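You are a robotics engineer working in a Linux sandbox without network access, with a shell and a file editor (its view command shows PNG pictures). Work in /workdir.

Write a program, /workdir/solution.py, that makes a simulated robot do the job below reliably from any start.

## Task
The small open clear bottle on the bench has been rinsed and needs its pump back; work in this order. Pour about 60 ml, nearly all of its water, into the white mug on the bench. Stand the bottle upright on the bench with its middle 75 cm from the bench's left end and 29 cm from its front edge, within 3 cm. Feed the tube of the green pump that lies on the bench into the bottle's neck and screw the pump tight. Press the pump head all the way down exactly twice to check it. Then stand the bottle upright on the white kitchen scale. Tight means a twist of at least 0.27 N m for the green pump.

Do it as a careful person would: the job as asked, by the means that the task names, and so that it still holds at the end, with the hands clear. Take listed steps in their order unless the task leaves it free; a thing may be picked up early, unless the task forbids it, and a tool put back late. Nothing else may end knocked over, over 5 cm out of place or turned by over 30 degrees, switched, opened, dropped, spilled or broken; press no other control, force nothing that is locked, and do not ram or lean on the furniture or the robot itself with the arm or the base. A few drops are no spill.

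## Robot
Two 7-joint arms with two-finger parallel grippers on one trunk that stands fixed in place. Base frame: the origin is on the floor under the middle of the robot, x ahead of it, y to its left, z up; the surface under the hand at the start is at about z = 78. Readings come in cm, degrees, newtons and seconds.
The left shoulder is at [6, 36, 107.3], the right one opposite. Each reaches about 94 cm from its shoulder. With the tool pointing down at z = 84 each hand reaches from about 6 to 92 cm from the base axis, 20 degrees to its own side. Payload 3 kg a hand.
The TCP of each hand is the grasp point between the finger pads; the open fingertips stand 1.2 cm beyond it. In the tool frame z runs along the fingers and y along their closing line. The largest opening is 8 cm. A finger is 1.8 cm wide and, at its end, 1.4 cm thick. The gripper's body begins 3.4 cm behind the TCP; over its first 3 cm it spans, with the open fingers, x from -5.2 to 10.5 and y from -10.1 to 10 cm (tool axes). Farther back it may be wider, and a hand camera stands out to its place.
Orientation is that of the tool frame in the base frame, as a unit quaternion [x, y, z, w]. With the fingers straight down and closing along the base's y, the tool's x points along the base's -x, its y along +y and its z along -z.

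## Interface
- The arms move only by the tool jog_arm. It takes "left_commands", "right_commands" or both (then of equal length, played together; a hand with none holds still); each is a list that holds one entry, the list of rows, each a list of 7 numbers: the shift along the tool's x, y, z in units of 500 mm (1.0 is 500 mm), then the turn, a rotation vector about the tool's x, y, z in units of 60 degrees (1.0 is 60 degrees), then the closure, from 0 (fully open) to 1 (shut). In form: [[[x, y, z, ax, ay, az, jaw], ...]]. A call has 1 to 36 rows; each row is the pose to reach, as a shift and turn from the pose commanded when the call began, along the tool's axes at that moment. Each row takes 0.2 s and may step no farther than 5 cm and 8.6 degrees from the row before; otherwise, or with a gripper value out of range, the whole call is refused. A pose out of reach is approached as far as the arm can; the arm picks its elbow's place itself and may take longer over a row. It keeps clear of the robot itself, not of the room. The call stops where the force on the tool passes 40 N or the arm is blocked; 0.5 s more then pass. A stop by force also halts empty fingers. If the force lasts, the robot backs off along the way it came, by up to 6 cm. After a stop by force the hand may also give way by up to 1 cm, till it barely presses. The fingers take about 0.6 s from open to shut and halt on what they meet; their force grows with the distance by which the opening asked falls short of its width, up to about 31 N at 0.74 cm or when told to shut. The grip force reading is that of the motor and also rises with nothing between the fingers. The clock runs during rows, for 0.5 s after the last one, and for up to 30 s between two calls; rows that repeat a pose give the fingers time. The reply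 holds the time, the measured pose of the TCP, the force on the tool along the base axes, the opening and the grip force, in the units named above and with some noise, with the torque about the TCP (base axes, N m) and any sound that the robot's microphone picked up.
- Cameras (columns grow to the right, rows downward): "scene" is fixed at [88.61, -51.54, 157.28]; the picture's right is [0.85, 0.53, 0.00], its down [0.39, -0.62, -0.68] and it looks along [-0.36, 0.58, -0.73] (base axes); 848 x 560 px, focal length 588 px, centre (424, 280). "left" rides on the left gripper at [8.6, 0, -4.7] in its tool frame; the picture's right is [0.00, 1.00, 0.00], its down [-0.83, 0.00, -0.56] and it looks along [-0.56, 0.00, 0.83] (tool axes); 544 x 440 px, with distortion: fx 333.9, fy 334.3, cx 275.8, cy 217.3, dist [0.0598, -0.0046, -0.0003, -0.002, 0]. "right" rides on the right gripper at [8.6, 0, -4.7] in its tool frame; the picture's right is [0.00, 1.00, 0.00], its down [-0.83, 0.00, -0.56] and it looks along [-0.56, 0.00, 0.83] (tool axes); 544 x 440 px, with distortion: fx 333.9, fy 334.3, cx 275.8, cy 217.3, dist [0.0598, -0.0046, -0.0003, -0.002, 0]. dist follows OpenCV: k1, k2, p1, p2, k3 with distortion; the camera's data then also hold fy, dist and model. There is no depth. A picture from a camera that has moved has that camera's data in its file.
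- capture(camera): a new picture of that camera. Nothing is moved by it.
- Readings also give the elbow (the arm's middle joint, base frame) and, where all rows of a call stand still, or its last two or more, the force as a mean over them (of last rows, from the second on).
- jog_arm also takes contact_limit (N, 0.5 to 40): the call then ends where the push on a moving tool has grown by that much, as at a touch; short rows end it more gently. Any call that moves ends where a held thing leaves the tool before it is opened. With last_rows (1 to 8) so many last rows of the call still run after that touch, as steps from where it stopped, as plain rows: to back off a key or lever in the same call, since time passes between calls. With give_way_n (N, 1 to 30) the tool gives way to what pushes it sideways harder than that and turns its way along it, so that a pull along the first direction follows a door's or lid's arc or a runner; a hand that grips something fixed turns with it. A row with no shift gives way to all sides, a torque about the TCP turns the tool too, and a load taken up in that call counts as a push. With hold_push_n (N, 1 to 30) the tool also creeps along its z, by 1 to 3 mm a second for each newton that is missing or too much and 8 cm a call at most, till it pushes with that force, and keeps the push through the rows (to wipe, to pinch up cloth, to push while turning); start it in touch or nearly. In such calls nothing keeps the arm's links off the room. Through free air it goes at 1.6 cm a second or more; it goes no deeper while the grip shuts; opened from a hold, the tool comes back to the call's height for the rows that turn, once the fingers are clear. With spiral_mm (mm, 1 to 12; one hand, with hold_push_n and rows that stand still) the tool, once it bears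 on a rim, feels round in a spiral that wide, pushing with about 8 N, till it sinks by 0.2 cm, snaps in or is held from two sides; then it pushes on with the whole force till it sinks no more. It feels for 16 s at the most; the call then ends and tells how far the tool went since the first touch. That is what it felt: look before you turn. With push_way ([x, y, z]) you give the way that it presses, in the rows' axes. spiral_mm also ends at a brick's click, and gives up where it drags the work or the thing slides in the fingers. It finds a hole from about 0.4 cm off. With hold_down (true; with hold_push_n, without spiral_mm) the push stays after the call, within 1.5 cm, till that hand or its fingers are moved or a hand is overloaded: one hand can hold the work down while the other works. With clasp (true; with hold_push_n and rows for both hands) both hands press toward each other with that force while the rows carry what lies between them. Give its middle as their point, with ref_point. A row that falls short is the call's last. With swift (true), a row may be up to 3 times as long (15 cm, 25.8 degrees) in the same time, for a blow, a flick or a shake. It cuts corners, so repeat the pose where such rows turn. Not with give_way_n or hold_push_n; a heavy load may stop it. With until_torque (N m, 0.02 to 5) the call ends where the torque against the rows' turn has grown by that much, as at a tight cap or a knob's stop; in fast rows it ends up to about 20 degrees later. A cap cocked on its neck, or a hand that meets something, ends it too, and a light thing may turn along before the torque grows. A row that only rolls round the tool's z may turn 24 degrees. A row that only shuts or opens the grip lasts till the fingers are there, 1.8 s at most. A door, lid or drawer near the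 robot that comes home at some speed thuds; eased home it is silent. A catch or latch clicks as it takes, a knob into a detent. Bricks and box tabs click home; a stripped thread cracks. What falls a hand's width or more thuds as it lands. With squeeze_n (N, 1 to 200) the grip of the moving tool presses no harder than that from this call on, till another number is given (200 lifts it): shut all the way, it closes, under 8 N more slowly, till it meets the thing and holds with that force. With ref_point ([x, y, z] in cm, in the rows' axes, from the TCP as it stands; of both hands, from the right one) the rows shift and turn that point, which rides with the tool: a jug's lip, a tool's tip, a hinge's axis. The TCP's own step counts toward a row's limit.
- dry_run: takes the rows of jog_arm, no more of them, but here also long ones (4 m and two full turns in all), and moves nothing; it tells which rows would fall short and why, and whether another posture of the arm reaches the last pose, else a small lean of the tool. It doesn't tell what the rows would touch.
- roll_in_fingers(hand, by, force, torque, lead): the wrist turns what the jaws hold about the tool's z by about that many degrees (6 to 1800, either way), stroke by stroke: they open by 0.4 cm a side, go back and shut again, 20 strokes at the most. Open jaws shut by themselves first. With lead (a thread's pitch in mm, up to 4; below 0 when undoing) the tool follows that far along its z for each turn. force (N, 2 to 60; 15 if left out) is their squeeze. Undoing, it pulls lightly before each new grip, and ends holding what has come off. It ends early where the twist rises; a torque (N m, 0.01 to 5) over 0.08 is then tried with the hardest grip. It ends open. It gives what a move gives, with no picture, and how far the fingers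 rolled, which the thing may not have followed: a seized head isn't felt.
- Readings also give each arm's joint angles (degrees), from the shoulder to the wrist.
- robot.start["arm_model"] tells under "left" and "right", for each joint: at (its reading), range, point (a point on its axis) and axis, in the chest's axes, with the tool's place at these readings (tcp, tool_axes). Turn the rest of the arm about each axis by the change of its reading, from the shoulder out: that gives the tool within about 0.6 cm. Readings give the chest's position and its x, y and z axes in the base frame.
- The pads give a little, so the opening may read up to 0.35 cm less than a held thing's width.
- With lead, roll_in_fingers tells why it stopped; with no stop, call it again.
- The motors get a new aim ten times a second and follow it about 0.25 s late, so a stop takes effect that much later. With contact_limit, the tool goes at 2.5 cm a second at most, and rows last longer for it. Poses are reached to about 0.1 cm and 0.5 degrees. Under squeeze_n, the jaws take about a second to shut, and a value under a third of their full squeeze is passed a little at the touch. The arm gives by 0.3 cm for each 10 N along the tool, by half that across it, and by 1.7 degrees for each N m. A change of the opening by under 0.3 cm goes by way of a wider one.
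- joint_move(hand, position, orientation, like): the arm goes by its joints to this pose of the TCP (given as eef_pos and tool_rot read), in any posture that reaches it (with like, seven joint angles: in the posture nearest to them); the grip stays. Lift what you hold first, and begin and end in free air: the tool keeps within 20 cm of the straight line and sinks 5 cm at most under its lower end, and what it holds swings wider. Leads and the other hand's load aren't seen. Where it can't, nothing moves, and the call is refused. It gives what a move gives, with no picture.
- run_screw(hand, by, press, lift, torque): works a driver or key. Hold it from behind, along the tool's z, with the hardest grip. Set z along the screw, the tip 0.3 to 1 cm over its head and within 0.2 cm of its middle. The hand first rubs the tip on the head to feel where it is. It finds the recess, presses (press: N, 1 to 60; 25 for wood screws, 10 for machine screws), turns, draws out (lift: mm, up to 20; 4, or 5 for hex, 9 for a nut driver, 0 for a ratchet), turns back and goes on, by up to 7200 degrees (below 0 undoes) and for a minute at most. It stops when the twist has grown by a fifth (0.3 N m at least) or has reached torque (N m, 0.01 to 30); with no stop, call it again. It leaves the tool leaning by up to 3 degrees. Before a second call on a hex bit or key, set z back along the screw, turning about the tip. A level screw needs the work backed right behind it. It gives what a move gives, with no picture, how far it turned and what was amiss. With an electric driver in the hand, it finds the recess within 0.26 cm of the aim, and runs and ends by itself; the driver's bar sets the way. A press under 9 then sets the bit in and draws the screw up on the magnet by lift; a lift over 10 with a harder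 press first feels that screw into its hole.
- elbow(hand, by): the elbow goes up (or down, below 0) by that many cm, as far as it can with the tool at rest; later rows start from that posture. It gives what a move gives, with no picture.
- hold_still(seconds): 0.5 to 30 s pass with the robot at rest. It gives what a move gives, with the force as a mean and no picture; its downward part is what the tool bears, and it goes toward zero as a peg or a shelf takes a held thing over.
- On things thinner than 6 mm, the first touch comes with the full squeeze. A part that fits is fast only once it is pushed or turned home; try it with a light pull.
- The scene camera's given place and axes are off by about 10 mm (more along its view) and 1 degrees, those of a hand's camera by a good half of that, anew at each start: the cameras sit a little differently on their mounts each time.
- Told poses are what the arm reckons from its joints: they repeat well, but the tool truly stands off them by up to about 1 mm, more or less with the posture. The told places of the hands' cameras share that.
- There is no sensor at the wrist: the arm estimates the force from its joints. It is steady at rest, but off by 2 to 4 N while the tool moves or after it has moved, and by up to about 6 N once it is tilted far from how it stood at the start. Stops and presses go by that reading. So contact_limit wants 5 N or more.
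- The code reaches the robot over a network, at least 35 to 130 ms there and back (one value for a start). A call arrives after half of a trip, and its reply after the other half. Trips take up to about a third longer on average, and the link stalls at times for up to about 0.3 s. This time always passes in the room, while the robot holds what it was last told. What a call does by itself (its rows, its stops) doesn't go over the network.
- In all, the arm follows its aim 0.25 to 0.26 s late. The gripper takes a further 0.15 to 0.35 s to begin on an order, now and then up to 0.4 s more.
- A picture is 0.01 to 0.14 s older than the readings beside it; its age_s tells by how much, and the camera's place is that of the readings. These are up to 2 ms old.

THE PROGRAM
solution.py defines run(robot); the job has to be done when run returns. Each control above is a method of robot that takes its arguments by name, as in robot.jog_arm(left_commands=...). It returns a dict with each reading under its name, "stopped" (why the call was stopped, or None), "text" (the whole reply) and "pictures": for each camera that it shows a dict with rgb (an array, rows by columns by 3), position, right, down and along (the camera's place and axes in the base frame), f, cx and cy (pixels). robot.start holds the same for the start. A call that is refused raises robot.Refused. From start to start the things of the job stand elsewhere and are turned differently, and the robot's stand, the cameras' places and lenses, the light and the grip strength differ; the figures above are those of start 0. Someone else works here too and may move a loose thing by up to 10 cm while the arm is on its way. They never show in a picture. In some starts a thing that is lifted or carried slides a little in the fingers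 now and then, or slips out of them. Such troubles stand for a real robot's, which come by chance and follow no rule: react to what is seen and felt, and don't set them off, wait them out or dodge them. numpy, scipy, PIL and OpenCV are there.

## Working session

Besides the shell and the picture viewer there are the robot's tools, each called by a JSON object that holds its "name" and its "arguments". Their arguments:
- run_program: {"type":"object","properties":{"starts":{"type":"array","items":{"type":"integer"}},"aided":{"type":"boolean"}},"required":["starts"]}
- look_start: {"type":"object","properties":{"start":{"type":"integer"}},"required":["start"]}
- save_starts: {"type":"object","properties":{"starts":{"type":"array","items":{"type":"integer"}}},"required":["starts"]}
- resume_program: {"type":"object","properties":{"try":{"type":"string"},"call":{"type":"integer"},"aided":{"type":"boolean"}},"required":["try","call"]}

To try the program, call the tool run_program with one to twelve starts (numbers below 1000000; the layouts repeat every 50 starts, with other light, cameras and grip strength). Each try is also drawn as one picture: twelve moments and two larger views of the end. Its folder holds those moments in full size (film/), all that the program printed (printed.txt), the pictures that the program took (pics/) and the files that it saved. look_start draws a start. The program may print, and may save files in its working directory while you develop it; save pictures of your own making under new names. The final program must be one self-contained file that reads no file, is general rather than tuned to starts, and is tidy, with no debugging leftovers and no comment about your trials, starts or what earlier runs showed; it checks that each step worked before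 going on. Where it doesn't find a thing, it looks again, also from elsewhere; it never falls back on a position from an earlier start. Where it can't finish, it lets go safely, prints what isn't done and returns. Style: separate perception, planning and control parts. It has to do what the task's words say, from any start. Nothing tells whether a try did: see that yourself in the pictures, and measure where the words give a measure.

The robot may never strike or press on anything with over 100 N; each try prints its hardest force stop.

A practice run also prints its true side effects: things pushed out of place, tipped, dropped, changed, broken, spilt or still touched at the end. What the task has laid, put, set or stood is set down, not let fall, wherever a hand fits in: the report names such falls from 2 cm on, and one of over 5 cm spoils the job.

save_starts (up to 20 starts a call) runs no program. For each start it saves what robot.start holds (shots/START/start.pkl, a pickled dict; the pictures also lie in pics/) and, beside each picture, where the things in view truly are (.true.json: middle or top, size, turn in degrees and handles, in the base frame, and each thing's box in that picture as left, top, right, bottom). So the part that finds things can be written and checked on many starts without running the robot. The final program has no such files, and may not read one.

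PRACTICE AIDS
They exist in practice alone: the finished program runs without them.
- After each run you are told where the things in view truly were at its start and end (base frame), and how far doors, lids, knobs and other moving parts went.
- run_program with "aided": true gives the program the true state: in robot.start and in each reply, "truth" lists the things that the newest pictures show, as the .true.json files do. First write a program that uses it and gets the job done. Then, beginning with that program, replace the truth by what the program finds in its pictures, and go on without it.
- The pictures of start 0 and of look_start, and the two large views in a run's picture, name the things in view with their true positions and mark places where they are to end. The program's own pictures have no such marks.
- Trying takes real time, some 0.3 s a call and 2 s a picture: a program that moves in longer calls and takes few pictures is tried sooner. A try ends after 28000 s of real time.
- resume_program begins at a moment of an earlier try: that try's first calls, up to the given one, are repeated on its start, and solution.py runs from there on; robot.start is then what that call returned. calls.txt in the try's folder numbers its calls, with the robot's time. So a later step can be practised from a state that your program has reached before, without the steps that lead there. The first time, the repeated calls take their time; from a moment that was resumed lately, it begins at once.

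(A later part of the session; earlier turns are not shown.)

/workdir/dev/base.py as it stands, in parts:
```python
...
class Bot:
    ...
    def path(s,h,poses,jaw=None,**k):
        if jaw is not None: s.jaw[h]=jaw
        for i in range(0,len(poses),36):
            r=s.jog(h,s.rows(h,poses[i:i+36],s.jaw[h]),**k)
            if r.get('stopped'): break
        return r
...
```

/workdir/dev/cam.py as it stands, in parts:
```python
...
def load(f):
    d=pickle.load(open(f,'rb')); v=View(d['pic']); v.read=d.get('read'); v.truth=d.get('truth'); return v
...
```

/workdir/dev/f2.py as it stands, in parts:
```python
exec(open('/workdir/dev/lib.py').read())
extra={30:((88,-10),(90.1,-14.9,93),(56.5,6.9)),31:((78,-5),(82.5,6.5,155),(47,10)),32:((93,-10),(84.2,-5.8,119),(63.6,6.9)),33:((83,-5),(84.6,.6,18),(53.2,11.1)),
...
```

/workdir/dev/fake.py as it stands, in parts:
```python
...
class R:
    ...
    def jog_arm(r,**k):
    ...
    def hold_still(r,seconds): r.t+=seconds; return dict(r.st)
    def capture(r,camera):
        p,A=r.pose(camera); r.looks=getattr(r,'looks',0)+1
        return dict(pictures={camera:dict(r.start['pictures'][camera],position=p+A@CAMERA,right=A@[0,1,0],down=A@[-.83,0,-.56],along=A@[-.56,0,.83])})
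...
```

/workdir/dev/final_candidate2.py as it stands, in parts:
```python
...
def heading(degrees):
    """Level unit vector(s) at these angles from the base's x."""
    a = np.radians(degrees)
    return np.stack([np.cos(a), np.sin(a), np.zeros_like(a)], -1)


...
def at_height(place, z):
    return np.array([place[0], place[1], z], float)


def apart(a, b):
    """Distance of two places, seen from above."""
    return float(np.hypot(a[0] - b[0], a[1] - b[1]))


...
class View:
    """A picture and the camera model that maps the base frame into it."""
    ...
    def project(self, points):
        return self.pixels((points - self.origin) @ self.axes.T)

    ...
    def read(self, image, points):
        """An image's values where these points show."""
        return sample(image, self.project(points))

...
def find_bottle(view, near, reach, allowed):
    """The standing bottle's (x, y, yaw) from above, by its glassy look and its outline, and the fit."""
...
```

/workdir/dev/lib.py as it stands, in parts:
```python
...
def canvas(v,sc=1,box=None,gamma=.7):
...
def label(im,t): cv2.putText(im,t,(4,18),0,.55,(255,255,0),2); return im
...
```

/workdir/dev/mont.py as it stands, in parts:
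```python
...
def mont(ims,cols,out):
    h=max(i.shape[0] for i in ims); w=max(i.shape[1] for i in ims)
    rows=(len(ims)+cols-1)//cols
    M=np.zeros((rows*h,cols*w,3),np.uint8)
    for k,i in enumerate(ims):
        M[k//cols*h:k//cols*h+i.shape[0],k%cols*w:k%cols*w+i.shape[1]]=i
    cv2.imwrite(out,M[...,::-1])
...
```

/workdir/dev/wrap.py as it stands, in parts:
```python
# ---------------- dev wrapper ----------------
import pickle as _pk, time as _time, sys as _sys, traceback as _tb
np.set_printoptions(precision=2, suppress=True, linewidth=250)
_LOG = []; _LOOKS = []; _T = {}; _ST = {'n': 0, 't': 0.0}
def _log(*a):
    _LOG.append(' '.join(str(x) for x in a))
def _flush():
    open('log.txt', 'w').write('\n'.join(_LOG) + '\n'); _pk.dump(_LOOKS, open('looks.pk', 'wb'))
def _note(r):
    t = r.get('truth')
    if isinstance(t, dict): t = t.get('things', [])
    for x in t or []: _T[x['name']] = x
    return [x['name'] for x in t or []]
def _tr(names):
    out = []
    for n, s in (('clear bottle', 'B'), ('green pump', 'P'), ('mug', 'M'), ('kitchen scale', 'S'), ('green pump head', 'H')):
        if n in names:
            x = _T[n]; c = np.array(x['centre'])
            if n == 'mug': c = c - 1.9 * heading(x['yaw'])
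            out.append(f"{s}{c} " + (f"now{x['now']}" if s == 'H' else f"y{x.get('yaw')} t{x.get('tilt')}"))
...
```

```bash
cd /workdir && md5sum solution.py dev/final_candidate2.py && cat runs/038_start44/pics/$(ls runs/038_start44/pics | grep json | sed -n 6p); echo; cat dev/mont.py; for s in 40 41 42 43 44 45 46 47 48 49; do echo $s $(ls runs/038_start$s/pics/*.png | wc -l) $(cat runs/038_start$s/printed.txt | tr '\n' '|'); done; awk '{printf "%s ", substr($4,1,4)}' runs/038_start44/calls.txt | fold -w 200
```

```text
f2ced355387ce83cec9159a8fed52f86  solution.py
f2ced355387ce83cec9159a8fed52f86  dev/final_candidate2.py
{"position": [62.94, 3.28, 108.03], "right": [-0.8544, -0.5196, -0.0003], "down": [-0.5196, 0.8543, 0.0059], "along": [-0.0028, 0.0052, -1.0], "f": 333.9, "cx": 275.8, "cy": 217.3, "fy": 334.3, "dist": [0.0598, -0.0046, -0.0003, -0.002, 0], "model": "radial", "age_s": 0.045}
import sys,pickle,cv2,numpy as np
def mont(ims,cols,out):
    h=max(i.shape[0] for i in ims); w=max(i.shape[1] for i in ims)
    rows=(len(ims)+cols-1)//cols
    M=np.zeros((rows*h,cols*w,3),np.uint8)
    for k,i in enumerate(ims):
        M[k//cols*h:k//cols*h+i.shape[0],k%cols*w:k%cols*w+i.shape[1]]=i
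    cv2.imwrite(out,M[...,::-1])
if __name__=='__main__':
    cam=sys.argv[1]; sc=float(sys.argv[2]); cols=int(sys.argv[3])
    ims=[]
    for s in sys.argv[4:]:
        d=pickle.load(open(f'shots/{s}/start.pkl','rb'))
        for c in cam.split(','):
            im=cv2.resize(d['pictures'][c]['rgb'],None,fx=sc,fy=sc,interpolation=cv2.INTER_AREA).copy()
            cv2.putText(im,s,(5,20),0,0.7,(255,255,0),2); ims.append(im)
    mont(ims,cols,'/tmp/m.png')
40 56 Done.|
41 63 Could not pour the water into the mug: the bottle has slid down in the fingers|Done.|
42 55 Done.|
43 57 Done.|
44 65 Done.|
45 58 Done.|
46 54 Done.|
47 54 Done.|
48 57 Done.|
49 58 Done.|
jog_ jog_ hold capt jog_ hold capt jog_ jog_ jog_ hold capt dry_ jog_ hold capt jog_ hold capt jog_ hold capt jog_ hold capt jog_ hold capt dry_ jog_ hold capt jog_ hold capt jog_ jog_ hold jog_ hold 
capt hold capt dry_ jog_ hold capt jog_ hold capt jog_ hold capt jog_ jog_ jog_ jog_ hold capt jog_ jog_ hold capt jog_ hold capt jog_ hold capt jog_ jog_ hold capt jog_ hold capt jog_ jog_ jog_ hold 
capt dry_ jog_ hold capt jog_ hold capt jog_ hold capt hold capt hold capt jog_ hold capt jog_ jog_ jog_ hold capt hold capt jog_ hold capt jog_ jog_ jog_ hold capt jog_ hold capt jog_ jog_ hold capt 
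jog_ hold capt jog_ jog_ jog_ jog_ jog_ jog_ jog_ hold capt jog_ jog_ jog_ jog_ jog_ jog_ hold capt jog_ jog_ jog_ jog_ jog_ jog_ hold capt jog_ jog_ jog_ jog_ jog_ jog_ hold capt jog_ jog_ jog_ jog_ 
jog_ jog_ hold capt jog_ jog_ jog_ jog_ jog_ jog_ hold capt jog_ jog_ jog_ jog_ jog_ jog_ hold capt jog_ jog_ jog_ jog_ jog_ jog_ hold capt jog_ jog_ jog_ jog_ hold hold hold jog_ hold capt jog_ jog_ 
jog_ hold hold hold jog_ hold capt jog_ jog_ jog_ hold hold hold jog_ hold capt jog_ jog_ jog_ jog_ hold hold hold jog_ hold capt jog_ jog_ jog_ hold hold hold jog_ hold capt jog_ jog_ jog_ hold hold 
hold jog_ hold capt jog_ jog_ jog_ hold hold hold jog_ hold capt jog_ jog_ jog_ hold hold hold jog_ hold capt jog_ jog_ jog_ hold hold hold jog_ hold capt jog_ jog_ jog_ jog_ hold hold hold jog_ hold 
capt jog_ hold capt jog_ jog_ jog_ hold jog_ jog_ jog_ jog_ jog_ hold jog_ jog_ jog_ jog_ jog_ jog_ jog_ jog_ hold capt jog_ hold capt jog_ hold capt dry_ jog_ hold capt jog_ hold capt hold capt jog_ 
hold capt jog_ jog_ jog_ jog_ jog_ jog_ hold capt jog_ 
```

View /workdir/runs/038_start44/film.png

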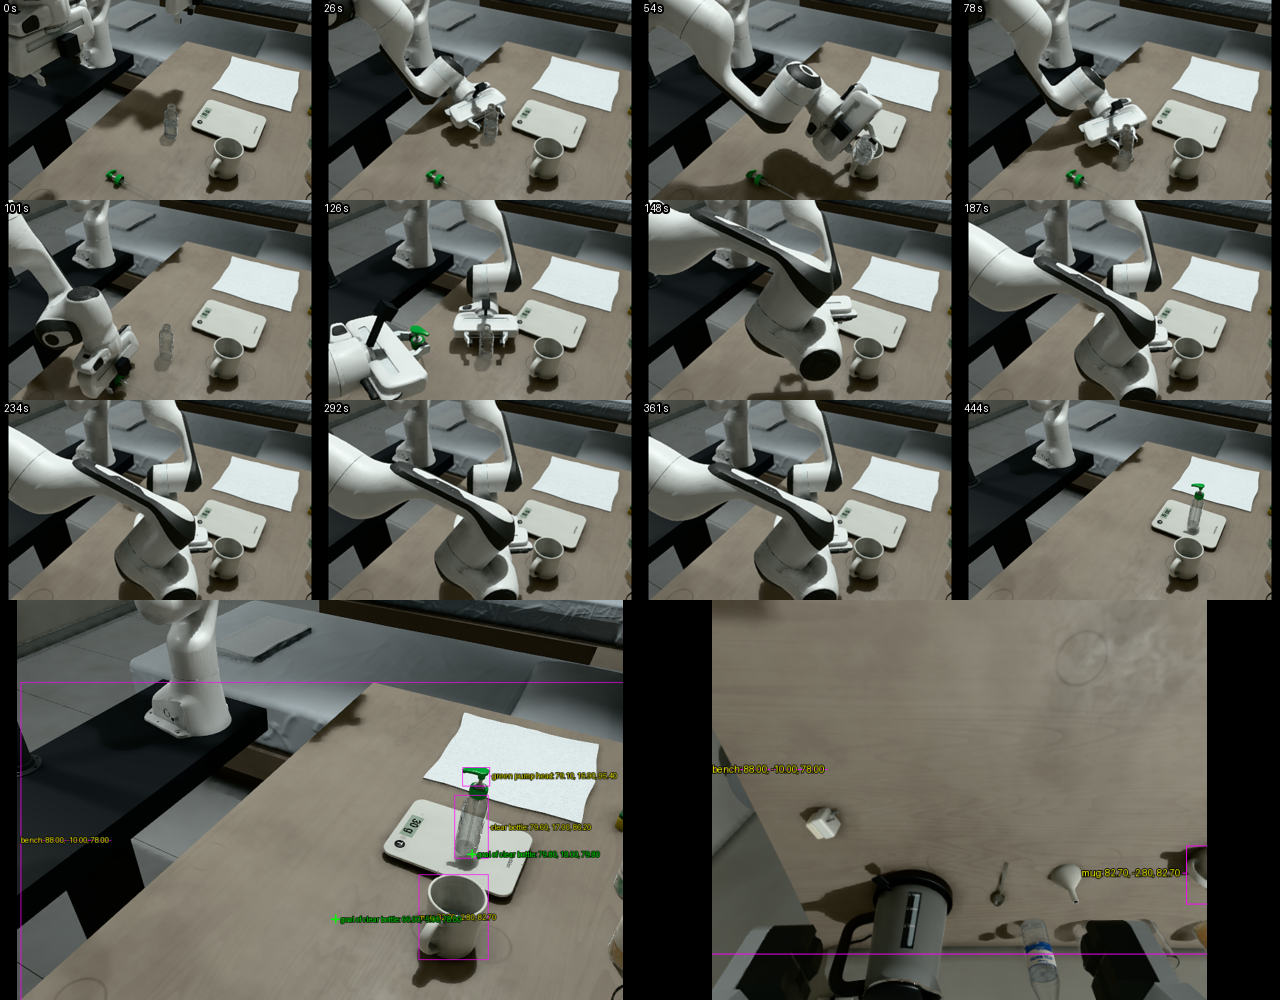

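```bash
cd /workdir && sed -n 262,296p runs/038_start44/calls.txt | tr '\n' ';' && cat > dev/twist_probe.py <<'EOF'
import numpy as np
from scipy.spatial.transform import Rotation
np.set_printoptions(precision=2, suppress=True)
def run(robot):
    st = dict(robot.start)
    def pose(): return np.array(st['right_eef_pos']), Rotation.from_quat(st['right_tool_rot']).as_matrix()
    A = pose()[1]; up = A.T @ [0, 0, 1]; fwd = A[:, 2] * [1, 1, 0]; fwd /= np.linalg.norm(fwd)
    ref = (A.T @ (0.25 * fwd)).tolist()
    def jog(deg, jaw, n=2, **k):
        rows = [[0, 0, 0, *(up * deg * (i + 1) / n / 60), jaw] for i in range(n)]
        st.update(robot.jog_arm(right_commands=[rows], ref_point=ref, **k))
    def tq(n=3):
        v = []
        for _ in range(n):
            st.update(robot.hold_still(seconds=0.7)); v.append((st['left_ft_torque'][2], st['right_ft_torque'][2]))
        return np.mean(v, 0)
    def truth():
        t = robot.capture(camera='left').get('truth'); t = t.get('things', []) if isinstance(t, dict) else t
        return {x['name']: (x.get('yaw'), x['centre'] if 'centre' in x else None) for x in t if 'pump' in x['name'] or 'clear' in x['name']}
    def yaw(h):
        R = Rotation.from_quat(st[h + '_tool_rot']).as_matrix(); v = np.cross([0, 0, 1], R[:, 1]); return np.degrees(np.arctan2(v[1], v[0]))
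    def show(tag, base=0):
        t = tq() - base
        print(tag, 'L,R', t, 'twist %.2f' % ((t[1] - t[0]) / 2), 'hands %.1f %.1f' % (yaw('left'), yaw('right')), 'op', st['left_opening'], st['left_finger_force'], st['right_finger_force'], truth())
        return t
    jog(-1, 0.42); base = show('slack')
    jog(0, 1.0, 1, squeeze_n=30); show('gripped', base)
    for i in range(14):
        jog(-2, 1.0); show('on %d' % (2 * i + 2), base)
    jog(0, 0.42, 4); show('open', base)
    jog(1, 0.42); base = show('slack')
    jog(0, 1.0, 1, squeeze_n=30); show('gripped', base)
    for i in range(12):
        jog(3, 1.0); show('back %d' % (3 * i + 3), base)
    jog(0, 0.42, 4); show('open', base)
EOF
cp dev/twist_probe.py solution.py
```

```text
262 348.1 s capture;263 350.2 s jog_arm;264 351.7 s jog_arm;265 353.7 s jog_arm;266 354.8 s hold_still;267 355.8 s hold_still;268 356.9 s hold_still;269 358.2 s jog_arm;270 359.3 s hold_still;271 359.4 s capture;272 361.2 s jog_arm;273 362.7 s jog_arm;274 364.3 s jog_arm;275 366.7 s jog_arm;276 367.8 s hold_still;277 368.8 s hold_still;278 369.9 s hold_still;279 372.0 s jog_arm;280 373.1 s hold_still;281 373.1 s capture;282 374.7 s jog_arm;283 375.8 s hold_still;284 375.8 s capture;285 380.2 s jog_arm;286 381.8 s jog_arm;287 382.8 s jog_arm;288 383.8 s hold_still;289 385.4 s jog_arm;290 386.8 s jog_arm;291 387.5 s jog_arm;292 388.3 s jog_arm;293 391.0 s jog_arm;294 392.1 s hold_still;295 393.6 s jog_arm;296 395.0 s jog_arm;
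```

{"name": "resume_program", "arguments": {"try": "038_start44", "call": 282, "aided": true}}

```text
start 44: the program ran to its end; ended at 531 s after 160 calls; force stops 0; side effects: bottle is still touched; picture: runs/039_start44/film.png
truly, at the start (base frame, cm): clear bottle middle [62.9, 3.5, 84.4], turned -16.0 degrees; mug middle [82.7, -2.8, 82.7], turned -104.0 degrees; bench top [88.0, -10.0, 78.0], turned -90.0 degrees; green pump head middle [56.0, -19.5, 79.2], slid to -0.0 (shut 0.0, open 1.1); kitchen scale pan top [79.8, 18.0, 79.8], turned -90.0 degrees; kitchen scale tare button middle [69.4, 12.5, 79.9], slid to -0.0 (shut 0.0, open 0.2); green pump middle [64.5, -20.0, 79.4], turned -90.0 degrees; kitchen scale middle [78.0, 18.0, 78.9], turned -90.0 degrees
truly, at the end (base frame, cm): clear bottle middle [66.0, -5.2, 84.5], turned -60.0 degrees; mug middle [82.7, -2.8, 82.7], turned -104.0 degrees; green pump head middle [65.6, -5.4, 93.7], slid to -0.0 (shut 0.0, open 1.1); kitchen scale pan top [79.8, 18.0, 79.8], turned -90.0 degrees; green pump middle [66.0, -5.2, 85.2], turned -69.0 degrees; kitchen scale tare button middle [69.4, 12.5, 79.9], slid to -0.0 (shut 0.0, open 0.2); kitchen scale middle [78.0, 18.0, 78.9], turned -90.0 degrees; tumbler middle [107.5, -7.0, 82.6], turned -90.0 degrees; shampoo refill bottle middle [107.0, 9.0, 86.8], turned -100.0 degrees; tumbler middle [108.0, -20.0, 82.6], turned -90.0 degrees
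truly, parts that move: green pump head slides from 0 (shut) to 11 (open) mm: -0 at the start, -0 to -0 on the way, -0 at the end; kitchen scale tare button slides from 0 (shut) to 2 (open) mm: -0 at the start, -0 to -0 on the way, -0 at the end

back 6 L,R [ 0.16 -0.14] twist -0.15 hands -59.8 81.0 op 3.77 27.4 27.3 {'clear bottle': (-67.0, [66.1, -5.1, 84.5]), 'green pump head': (None, [65.7, -5.0, 93.7]), 'green pump': (-94.0, [66.1, -5.1, 85.2])}
back 9 L,R [ 0.14 -0.14] twist -0.14 hands -59.8 84.2 op 3.72 26.3 26.9 {'clear bottle': (-64.0, [66.1, -5.0, 84.5]), 'green pump head': (None, [65.7, -5.0, 93.7]), 'green pump': (-91.0, [66.1, -5.0, 85.2])}
back 12 L,R [ 0.15 -0.15] twist -0.15 hands -59.8 87.1 op 3.71 25.9 27.3 {'clear bottle': (-62.0, [66.1, -5.1, 84.5]), 'green pump head': (None, [65.7, -5.1, 93.7]), 'green pump': (-89.0, [66.1, -5.1, 85.2])}
back 15 L,R [ 0.31 -0.45] twist -0.38 hands -59.6 90.1 op 3.71 25.5 26.4 {'clear bottle': (-61.0, [66.1, -5.1, 84.5]), 'green pump head': (None, [65.7, -5.1, 93.7]), 'green pump': (-88.0, [66.1, -5.1, 85.2])}
back 18 L,R [ 0.36 -0.31] twist -0.33 hands -59.3 92.7 op 3.7 25.6 27.2 {'clear bottle': (-59.0, [66.1, -5.1, 84.5]), 'green pump head': (None, [65.7, -5.2, 93.7]), 'green pump': (-86.0, [66.1, -5.1, 85.2])}
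back 21 L,R [ 0.3  -0.36] twist -0.33 hands -59.3 95.4 op 3.7 25.5 26.1 {'clear bottle': (-59.0, [66.1, -5.1, 84.5]), 'green pump head': (None, [65.7, -5.2, 93.7]), 'green pump': (-84.0, [66.1, -5.1, 85.2])}
back 24 L,R [ 0.39 -0.42] twist -0.41 hands -59.3 98.4 op 3.7 25.3 27.3 {'clear bottle': (-59.0, [66.1, -5.1, 84.5]), 'green pump head': (None, [65.7, -5.2, 93.7]), 'green pump': (-81.0, [66.1, -5.1, 85.2])}
back 27 L,R [ 0.39 -0.45] twist -0.42 hands -59.3 101.8 op 3.7 25.0 27.2 {'clear bottle': (-59.0, [66.1, -5.1, 84.5]), 'green pump head': (None, [65.7, -5.2, 93.7]), 'green pump': (-78.0, [66.1, -5.1, 85.2])}
back 30 L,R [ 0.35 -0.48] twist -0.41 hands -59.5 104.9 op 3.7 25.3 26.9 {'clear bottle': (-59.0, [66.1, -5.1, 84.5]), 'green pump head': (None, [65.7, -5.3, 93.7]), 'green pump': (-75.0, [66.1, -5.1, 85.2])}
back 33 L,R [ 0.27 -0.04] twist -0.15 hands -59.7 107.9 op 3.7 25.1 27.2 {'clear bottle': (-59.0, [66.1, -5.1, 84.5]), 'green pump head': (None, [65.7, -5.3, 93.7]), 'green pump': (-72.0, [66.1, -5.1, 85.2])}
back 36 L,R [ 0.07 -0.12] twist -0.10 hands -59.9 111.2 op 3.7 25.4 26.3 {'clear bottle': (-59.0, [66.1, -5.1, 84.5]), 'green pump head': (None, [65.7, -5.3, 93.7]), 'green pump': (-68.0, [66.1, -5.1, 85.2])}
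open L,R [ 0.04 -0.11] twist -0.08 hands -60.1 111.2 op 3.7 25.7 0.1 {'clear bottle': (-60.0, [66.0, -5.2, 84.5]), 'green pump head': (None, [65.6, -5.4, 93.7]), 'green pump': (-69.0, [66.0, -5.2, 85.2])}
```

```bash
cd /workdir && cp dev/final_candidate2.py solution.py && sed -E "s/'green pump head': \([^)]*\),? ?//; s/, \[[^]]*\]\)/)/g" runs/039_start44/printed.txt
```

```text
slack L,R [-0.19  0.31] twist 0.25 hands -60.2 102.4 op 3.74 26.4 0.2 {'clear bottle': (-65.0), 'green pump': (-92.0)}
gripped L,R [ 0.08 -0.05] twist -0.07 hands -60.0 102.7 op 3.74 26.9 26.9 {'clear bottle': (-64.0), 'green pump': (-92.0)}
on 2 L,R [-0.36  0.43] twist 0.39 hands -60.4 100.6 op 3.74 26.0 27.1 {'clear bottle': (-65.0), 'green pump': (-92.0)}
on 4 L,R [-0.36  0.28] twist 0.32 hands -60.4 98.6 op 3.74 26.8 26.2 {'clear bottle': (-65.0), 'green pump': (-92.0)}
on 6 L,R [-0.23  0.33] twist 0.28 hands -60.5 96.5 op 3.74 26.6 26.4 {'clear bottle': (-65.0), 'green pump': (-92.0)}
on 8 L,R [-0.23  0.37] twist 0.30 hands -60.4 94.5 op 3.74 26.6 26.8 {'clear bottle': (-65.0), 'green pump': (-92.0)}
on 10 L,R [-0.02  0.21] twist 0.12 hands -60.3 92.5 op 3.74 27.0 27.0 {'clear bottle': (-65.0), 'green pump': (-92.0)}
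on 12 L,R [-0.18  0.28] twist 0.23 hands -60.5 90.5 op 3.74 26.3 27.4 {'clear bottle': (-65.0), 'green pump': (-92.0)}
on 14 L,R [-0.35  0.45] twist 0.40 hands -60.6 89.1 op 3.74 27.0 27.1 {'clear bottle': (-65.0), 'green pump': (-92.0)}
on 16 L,R [-0.42  0.48] twist 0.45 hands -60.8 87.5 op 3.74 26.5 27.1 {'clear bottle': (-65.0), 'green pump': (-93.0)}
on 18 L,R [-0.62  0.79] twist 0.71 hands -60.9 85.2 op 3.74 27.0 27.6 {'clear bottle': (-66.0), 'green pump': (-93.0)}
on 20 L,R [-0.63  0.65] twist 0.64 hands -60.9 83.3 op 3.75 26.6 26.4 {'clear bottle': (-66.0), 'green pump': (-93.0)}
on 22 L,R [-0.5   0.65] twist 0.57 hands -60.8 81.2 op 3.78 26.8 26.9 {'clear bottle': (-68.0), 'green pump': (-95.0)}
on 24 L,R [-0.36  0.41] twist 0.38 hands -60.9 79.2 op 3.79 27.1 27.0 {'clear bottle': (-70.0), 'green pump': (-97.0)}
on 26 L,R [-0.43  0.41] twist 0.42 hands -60.7 77.3 op 3.82 26.7 27.2 {'clear bottle': (-72.0), 'green pump': (-99.0)}
on 28 L,R [-0.46  0.53] twist 0.49 hands -60.7 74.9 op 3.84 27.1 26.5 {'clear bottle': (-74.0), 'green pump': (-101.0)}
open L,R [0.18 0.35] twist 0.09 hands -60.1 74.8 op 3.82 27.2 0.0 {'clear bottle': (-73.0), 'green pump': (-100.0)}
slack L,R [-0.2   0.35] twist 0.28 hands -60.1 75.4 op 3.82 27.1 0.0 {'clear bottle': (-73.0), 'green pump': (-100.0)}
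gripped L,R [-0.05  0.19] twist 0.12 hands -60.1 75.4 op 3.82 27.1 26.4 {'clear bottle': (-72.0), 'green pump': (-100.0)}
back 3 L,R [ 0.28 -0.13] twist -0.21 hands -59.8 78.0 op 3.79 26.5 27.1 {'clear bottle': (-70.0), 'green pump': (-97.0)}
back 6 L,R [ 0.16 -0.14] twist -0.15 hands -59.8 81.0 op 3.77 27.4 27.3 {'clear bottle': (-67.0), 'green pump': (-94.0)}
back 9 L,R [ 0.14 -0.14] twist -0.14 hands -59.8 84.2 op 3.72 26.3 26.9 {'clear bottle': (-64.0), 'green pump': (-91.0)}
back 12 L,R [ 0.15 -0.15] twist -0.15 hands -59.8 87.1 op 3.71 25.9 27.3 {'clear bottle': (-62.0), 'green pump': (-89.0)}
back 15 L,R [ 0.31 -0.45] twist -0.38 hands -59.6 90.1 op 3.71 25.5 26.4 {'clear bottle': (-61.0), 'green pump': (-88.0)}
back 18 L,R [ 0.36 -0.31] twist -0.33 hands -59.3 92.7 op 3.7 25.6 27.2 {'clear bottle': (-59.0), 'green pump': (-86.0)}
back 21 L,R [ 0.3  -0.36] twist -0.33 hands -59.3 95.4 op 3.7 25.5 26.1 {'clear bottle': (-59.0), 'green pump': (-84.0)}
back 24 L,R [ 0.39 -0.42] twist -0.41 hands -59.3 98.4 op 3.7 25.3 27.3 {'clear bottle': (-59.0), 'green pump': (-81.0)}
back 27 L,R [ 0.39 -0.45] twist -0.42 hands -59.3 101.8 op 3.7 25.0 27.2 {'clear bottle': (-59.0), 'green pump': (-78.0)}
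back 30 L,R [ 0.35 -0.48] twist -0.41 hands -59.5 104.9 op 3.7 25.3 26.9 {'clear bottle': (-59.0), 'green pump': (-75.0)}
back 33 L,R [ 0.27 -0.04] twist -0.15 hands -59.7 107.9 op 3.7 25.1 27.2 {'clear bottle': (-59.0), 'green pump': (-72.0)}
back 36 L,R [ 0.07 -0.12] twist -0.10 hands -59.9 111.2 op 3.7 25.4 26.3 {'clear bottle': (-59.0), 'green pump': (-68.0)}
open L,R [ 0.04 -0.11] twist -0.08 hands -60.1 111.2 op 3.7 25.7 0.1 {'clear bottle': (-60.0), 'green pump': (-69.0)}
```

```bash
cd /workdir && cat > dev/f4.py <<'EOF'
exec(open('/workdir/dev/lib.py').read())
BENCH={40:(88,-5),41:(88,0),42:(93,-10),43:(88,-5),44:(88,-10),45:(93,-5),46:(78,-5),47:(83,0),48:(93,0),49:(93,-10)}
MUG={40:(93.7,-10.6,-33),41:(95.6,6.9,7),42:(85.6,-10.6,-50),43:(75.5,5,-104),44:(82.7,-2.8,-104),45:(75,-24.4,-151),46:(82.3,-4.3,-64),47:(84.6,-6.1,-157),48:(90.2,1.5,-165),49:(84.8,.5,-150)}
ims=[]
for s,B in BENCH.items():
    d=f'runs/038_start{s}'; G=at_height(B,78)+[-22,5,0]; mug=np.array(MUG[s][:2])-1.9*heading(MUG[s][2])[:2]
    calls=[l.split() for l in open(d+'/calls.txt')]; seq=''.join(c[3][0] for c in calls)
    end=seq.rindex('hhhjhcj')+7
    P=[]
    for f in sorted(glob.glob(d+'/pics/*.json')):
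        p=json.load(open(f)); p['rgb']=cv2.imread(f[:-4]+'png')[...,::-1]; P.append((os.path.basename(f)[:-5],p))
    out=[]
    for n,p in P[3:]:
        if abs(p['position'][2]-108)<.6 and p['along'][2]<-.99 and apart(p['position'],G)<16 and int(n[:3])>40 and int(n[:3])<end:
            v=View(p); b,fit=find_bottle(v,np.array(p['position']),5,anywhere); out.append('%s %s'%(n,(b[:2]-G[:2]).round(1)))
    print(s,'screwing ends at call',end,'resisted strokes',seq.count('hhhjhc'),'| bottle minus mark:',out)
    near=[(n,p) for n,p in P[3:] if int(n[:3])<100 and 95<p['position'][2]<112 and p['along'][2]>-.99 and apart(p['position'],mug)<19]
    n,p=max(near[-3:],key=lambda q:(View(q[1]).project(at_height(mug,83)[None])[0,1]<440)*int(q[0][:3])*(abs(View(q[1]).project(at_height(mug,83)[None])[0,0]-272)<250))
    v=View(p); u=v.project(at_height(mug,85)[None])[0]; im,_=canvas(v,1,(u[0]-120,u[1]-100,u[0]+120,u[1]+100)); ims.append(label(im,f'{s} {n}'))
    f=sorted(glob.glob(d+'/film/*.png'))[-1]; p=[q for n,q in P if n=='000_scene'][0]; im=cv2.imread(f)[...,::-1]
    v=View(dict(p,rgb=im)); k=im.shape[1]/848; u=v.project(np.array([[B[0]-11,B[1]+28,84.]]))[0]*k; w=75*k
    ims.append(cv2.resize(canvas(v,1,(u[0]-1.2*w,u[1]-w,u[0]+1.2*w,u[1]+w),1)[0],(240,200),interpolation=cv2.INTER_CUBIC))
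mont(ims,6,'/tmp/m.png')
EOF
python dev/f4.py
```

```text
40 screwing ends at call 212 resisted strokes 5 | bottle minus mark: ['077_right [-0.3 -0.1]', '104_left [-0.6 -0.3]']
41 screwing ends at call 249 resisted strokes 5 | bottle minus mark: ['047_left [-9.8  8.7]', '106_left [ 0.4 -0.7]', '133_left [-0.   0.7]']
42 screwing ends at call 206 resisted strokes 2 | bottle minus mark: ['072_right [-0.5  0.4]', '099_left [0.3 0.5]']
43 screwing ends at call 230 resisted strokes 5 | bottle minus mark: ['073_left [-0.6 -0.9]', '103_left [-0.5 -0.4]']
44 screwing ends at call 282 resisted strokes 10 | bottle minus mark: ['072_right [0.3 0.1]', '099_left [ 0.2 -0.7]']
45 screwing ends at call 229 resisted strokes 5 | bottle minus mark: ['077_right [-0.8 -1.3]', '103_left [-0.5 -0.7]']
46 screwing ends at call 199 resisted strokes 3 | bottle minus mark: ['073_right [0.1 0.2]', '100_left [0.3 0.6]']
47 screwing ends at call 202 resisted strokes 5 | bottle minus mark: ['072_right [ 0.1 -0.1]', '098_left [ 0.9 -0.2]']
48 screwing ends at call 217 resisted strokes 2 | bottle minus mark: ['072_left [ 0.4 -0.2]', '101_left [-0.1 -0.3]']
49 screwing ends at call 234 resisted strokes 4 | bottle minus mark: ['070_left [-0.1 -0.3]', '099_left [-0.4 -0.3]']
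```

View /tmp/m.png

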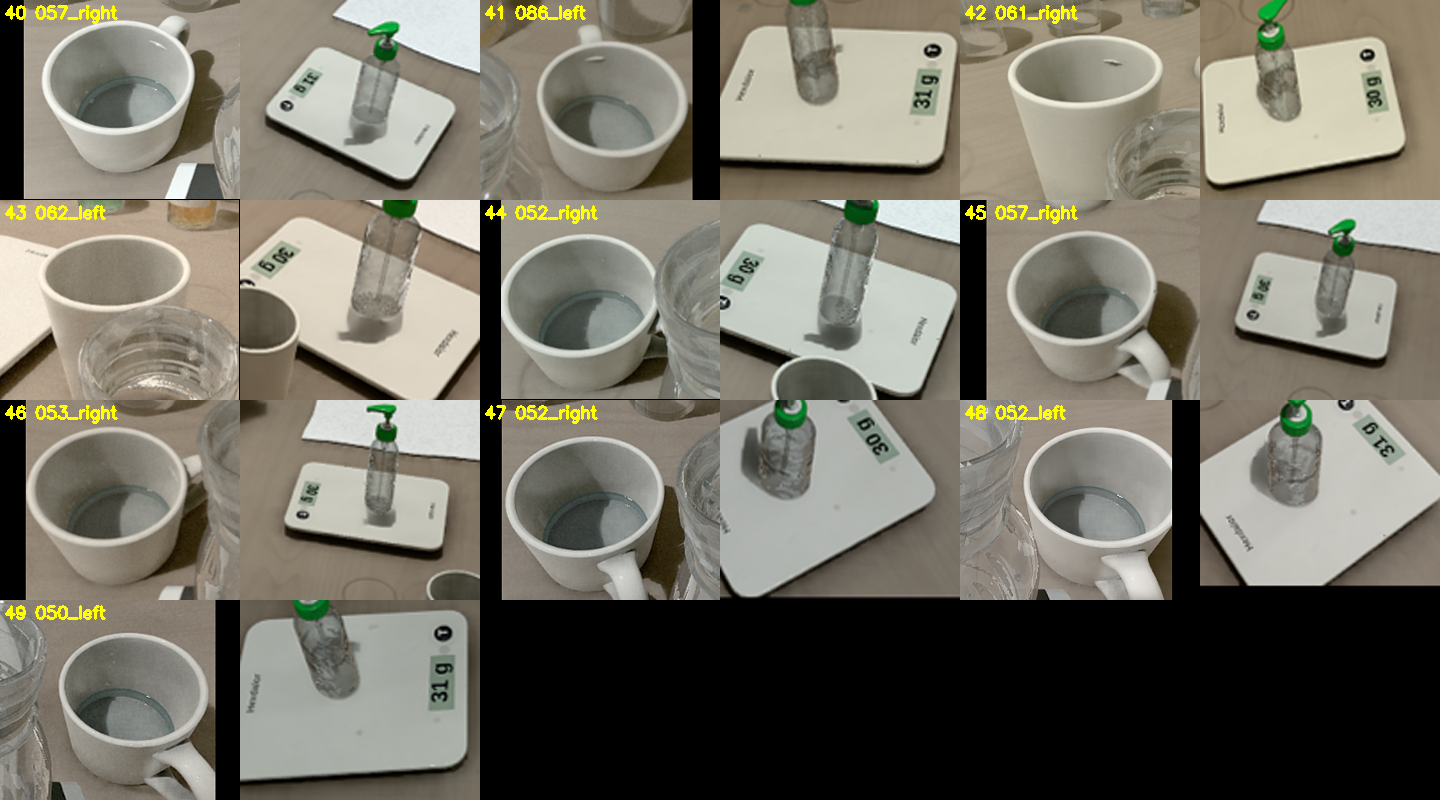

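```bash
cd /workdir && python - <<'EOF'
s=open('dev/twist_probe.py').read()
s=s[:s.index("    def show(")]+'''    def rel():
        t = truth(); return (t['green pump'][0] - t['clear bottle'][0]) if 'green pump' in t and 'clear bottle' in t else np.nan, t.get('clear bottle')
    jog(1, 0.42); base = tq(4); r0, b = rel(); print('bottle', b)
    jog(0, 1.0, 1, squeeze_n=30); out = []
    for i in range(13):
        jog(3, 1.0); t = tq(2) - base; out.append('%d:%.2f' % (np.nan_to_num((rel()[0] - r0 + 180) % 360 - 180, nan=-99), (t[0] - t[1]) / 2))
    print('undone by deg : twist', *out)
'''
open('dev/twist_probe2.py','w').write(s)
EOF
cp dev/twist_probe2.py solution.py
```

```text
(no output)
```

{"name": "resume_program", "arguments": {"try": "038_start46", "call": 199, "aided": true}}

```text
start 46: the program ran to its end; ended at 352 s after 59 calls; force stops 0; side effects: bottle is still touched; bottle/cap is still touched; picture: runs/040_start46/film.png
truly, at the start (base frame, cm): clear bottle middle [50.2, 11.0, 84.4], turned 1.0 degrees; mug middle [82.3, -4.3, 82.7], turned -64.0 degrees; bench top [78.0, -5.0, 78.0], turned -90.0 degrees; green pump head middle [46.0, -14.5, 79.2], slid to -0.0 (shut 0.0, open 1.1); kitchen scale pan top [69.8, 23.0, 79.8], turned -90.0 degrees; lid middle [97.0, -29.0, 99.0], turned -85.0 degrees; small funnel middle [78.0, -24.0, 81.6], turned -90.0 degrees; green pump middle [54.5, -15.0, 79.4], turned -90.0 degrees; kitchen scale tare button middle [59.4, 17.5, 79.9], slid to -0.0 (shut 0.0, open 0.2); water bottle middle [97.0, -29.0, 88.6], turned -85.0 degrees; kitchen scale middle [68.0, 23.0, 78.9], turned -90.0 degrees
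truly, at the end (base frame, cm): clear bottle middle [56.0, 0.5, 84.4], turned -60.0 degrees; mug middle [82.3, -4.3, 82.7], turned -64.0 degrees; bench top [78.0, -5.0, 78.0], turned -90.0 degrees; green pump head middle [55.8, 0.1, 93.7], slid to -0.0 (shut 0.0, open 1.1); green pump middle [56.0, 0.5, 85.2], turned -57.0 degrees; kitchen scale middle [68.0, 23.0, 78.9], turned -90.0 degrees; small funnel middle [78.0, -24.0, 81.6], turned -90.0 degrees; tumbler middle [97.5, -2.0, 82.6], turned -90.0 degrees; refill bottle cap middle [97.0, 14.0, 95.0], turned -100.0 degrees; shampoo refill bottle middle [97.0, 14.0, 86.8], turned -100.0 degrees; tumbler middle [98.0, -15.0, 82.6], turned -90.0 degrees
truly, parts that move: green pump head slides from 0 (shut) to 11 (open) mm: -0 at the start, -0 to -0 on the way, -0 at the end; kitchen scale tare button slides from 0 (shut) to 2 (open) mm: -0 at the start, -0 to -0 on the way, -0 at the end
bottle (-61.0, [56.0, 0.5, 84.4])
undone by deg : twist 0:0.38 4:0.26 7:0.20 10:0.17 13:0.08 16:-0.04 19:-0.03 23:-0.19 26:-0.05 29:-0.14 32:-0.19 35:-0.14 38:-0.44
```

{"name": "resume_program", "arguments": {"try": "038_start49", "call": 234, "aided": true}}

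```text
start 49: the program ran to its end; ended at 372 s after 59 calls; force stops 0; side effects: bottle is still touched; bottle/cap is still touched; picture: runs/041_start49/film.png
truly, at the start (base frame, cm): clear bottle middle [63.5, 3.7, 84.4], turned 14.0 degrees; mug middle [84.8, 0.5, 82.7], turned -150.0 degrees; bench top [93.0, -10.0, 78.0], turned -90.0 degrees; green pump head middle [61.0, -19.5, 79.2], slid to -0.0 (shut 0.0, open 1.1); kitchen scale pan top [84.8, 18.0, 79.8], turned -90.0 degrees; green pump middle [69.5, -20.0, 79.4], turned -90.0 degrees
truly, at the end (base frame, cm): clear bottle middle [70.9, -5.6, 84.4], turned -34.0 degrees; mug middle [84.8, 0.5, 82.7], turned -150.0 degrees; bench top [93.0, -10.0, 78.0], turned -90.0 degrees; green pump head middle [70.2, -5.9, 93.7], slid to -0.0 (shut 0.0, open 1.1); kitchen scale pan top [84.8, 18.0, 79.8], turned -90.0 degrees; green pump middle [70.9, -5.6, 85.2], turned -79.0 degrees; kitchen scale tare button middle [74.4, 12.5, 79.9], slid to -0.0 (shut 0.0, open 0.2); kitchen scale middle [83.0, 18.0, 78.9], turned -90.0 degrees; small funnel middle [93.0, -29.0, 81.6], turned -90.0 degrees; tumbler middle [112.5, -7.0, 82.6], turned -90.0 degrees; shampoo refill bottle middle [112.0, 9.0, 86.8], turned -100.0 degrees
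truly, parts that move: green pump head slides from 0 (shut) to 11 (open) mm: -0 at the start, -0 to -0 on the way, -0 at the end; kitchen scale tare button slides from 0 (shut) to 2 (open) mm: -0 at the start, -0 to -0 on the way, -0 at the end
bottle (-34.0, [71.2, -5.4, 84.4])
undone by deg : twist 1:0.51 4:0.44 7:0.50 11:0.46 14:0.13 17:0.27 20:0.16 23:0.11 26:0.06 30:-0.01 30:-0.05 30:-0.02 30:-0.07
```

{"name": "resume_program", "arguments": {"try": "038_start42", "call": 206, "aided": true}}

```text
start 42: the program ran to its end; ended at 337 s after 59 calls; force stops 0; side effects: bottle is still touched; bottle/cap is still touched; picture: runs/042_start42/film.png
truly, at the start (base frame, cm): clear bottle middle [61.1, 3.0, 84.4], turned 129.0 degrees; mug middle [85.6, -10.6, 82.7], turned -50.0 degrees; bench top [93.0, -10.0, 78.0], turned -90.0 degrees; green pump head middle [61.0, -19.5, 79.2], slid to -0.0 (shut 0.0, open 1.1); kitchen scale pan top [84.8, 18.0, 79.8], turned -90.0 degrees; green pump middle [69.5, -20.0, 79.4], turned -90.0 degrees; kitchen scale tare button middle [74.4, 12.5, 79.9], slid to -0.0 (shut 0.0, open 0.2)
truly, at the end (base frame, cm): clear bottle middle [71.0, -5.2, 84.4], turned 120.0 degrees; mug middle [85.6, -10.6, 82.7], turned -50.0 degrees; bench top [93.0, -10.0, 78.0], turned -90.0 degrees; green pump head middle [70.7, -5.7, 93.7], slid to -0.0 (shut 0.0, open 1.1); kitchen scale pan top [84.8, 18.0, 79.8], turned -90.0 degrees; green pump middle [71.0, -5.2, 85.2], turned -39.0 degrees; kitchen scale tare button middle [74.4, 12.5, 79.9], slid to -0.0 (shut 0.0, open 0.2); kitchen scale middle [83.0, 18.0, 78.9], turned -90.0 degrees; small funnel middle [93.0, -29.0, 81.6], turned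 -90.0 degrees; tumbler middle [112.5, -7.0, 82.6], turned -90.0 degrees; shampoo refill bottle middle [112.0, 9.0, 86.8], turned -100.0 degrees; refill bottle cap middle [112.0, 9.0, 95.0], turned -100.0 degrees; tumbler middle [113.0, -20.0, 82.6], turned -90.0 degrees
truly, parts that move: green pump head slides from 0 (shut) to 11 (open) mm: -0 at the start, -0 to -0 on the way, -0 at the end; kitchen scale tare button slides from 0 (shut) to 2 (open) mm: -0 at the start, -0 to -0 on the way, -0 at the end
bottle (120.0, [71.2, -4.9, 84.4])
undone by deg : twist -1:0.08 0:0.24 3:0.24 6:0.08 9:0.14 12:-0.07 16:-0.05 19:-0.06 21:-0.05 25:-0.02 26:-0.26 27:-0.15 27:-0.17
```

```bash
cd /workdir && cp dev/final_candidate2.py solution.py
```

```text
(no output)
```

```bash
cd /workdir && python - <<'EOF'
s=open('dev/twist_probe.py').read()
s=s[:s.index("    def show(")]+'''    import pickle
    D = []
    def rec(tag, pic=True):
        t = tq(1); T = truth() if pic else {}
        D.append((tag, yaw('right'), yaw('left'), t[0], t[1], T.get('green pump', (np.nan,))[0], T.get('clear bottle', (np.nan,))[0], st['right_finger_force'], st['left_finger_force'], st['right_opening'], st['left_opening'], st['right_contact_force'], st['left_contact_force']))
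    def sweep(tag, deg, n, jaw):
        for i in range(n):
            jog(deg, jaw, 1); rec(tag, jaw == 1.0)
    rec('start')
    sweep('open back', 2.5, 10, 0.42); sweep('open on', -2.5, 20, 0.42); sweep('open back', 2.5, 10, 0.42)
    jog(0, 1.0, 1, squeeze_n=30); rec('grip')
    for c in range(3):
        sweep('back%d' % c, 2.5, 10, 1.0); sweep('on%d' % c, -2.5, 10, 1.0)
    sweep('further', -2.5, 10, 1.0)
    sweep('back3', 2.5, 14, 1.0)
    jog(0, 0.42, 4); rec('open')
    pickle.dump(D, open('D.pk', 'wb'))
'''
open('dev/twist_probe3.py','w').write(s)
EOF
cp dev/twist_probe3.py solution.py
```

```text
(no output)
```

{"name": "resume_program", "arguments": {"try": "038_start42", "call": 206, "aided": true}}

```text
start 42: the program ran to its end; ended at 547 s after 340 calls; force stops 0; side effects: bottle is still touched; picture: runs/043_start42/film.png
truly, at the start (base frame, cm): clear bottle middle [61.1, 3.0, 84.4], turned 129.0 degrees; mug middle [85.6, -10.6, 82.7], turned -50.0 degrees; bench top [93.0, -10.0, 78.0], turned -90.0 degrees; green pump head middle [61.0, -19.5, 79.2], slid to -0.0 (shut 0.0, open 1.1); kitchen scale pan top [84.8, 18.0, 79.8], turned -90.0 degrees; green pump middle [69.5, -20.0, 79.4], turned -90.0 degrees; kitchen scale tare button middle [74.4, 12.5, 79.9], slid to -0.0 (shut 0.0, open 0.2)
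truly, at the end (base frame, cm): clear bottle middle [71.2, -4.9, 84.4], turned 120.0 degrees; mug middle [85.6, -10.6, 82.7], turned -50.0 degrees; bench top [93.0, -10.0, 78.0], turned -90.0 degrees; green pump head middle [71.0, -5.4, 93.7], slid to -0.0 (shut 0.0, open 1.1); kitchen scale pan top [84.8, 18.0, 79.8], turned -90.0 degrees; green pump middle [71.2, -4.9, 85.2], turned -38.0 degrees; kitchen scale tare button middle [74.4, 12.5, 79.9], slid to -0.0 (shut 0.0, open 0.2); kitchen scale middle [83.0, 18.0, 78.9], turned -90.0 degrees; small funnel middle [93.0, -29.0, 81.6], turned -90.0 degrees; tumbler middle [112.5, -7.0, 82.6], turned -90.0 degrees; shampoo refill bottle middle [112.0, 9.0, 86.8], turned -100.0 degrees; refill bottle cap middle [112.0, 9.0, 95.0], turned -100.0 degrees; tumbler middle [113.0, -20.0, 82.6], turned -90.0 degrees
truly, parts that move: green pump head slides from 0 (shut) to 11 (open) mm: -0 at the start, -0 to -0 on the way, -0 at the end; kitchen scale tare button slides from 0 (shut) to 2 (open) mm: -0 at the start, -0 to -0 on the way, -0 at the end
```

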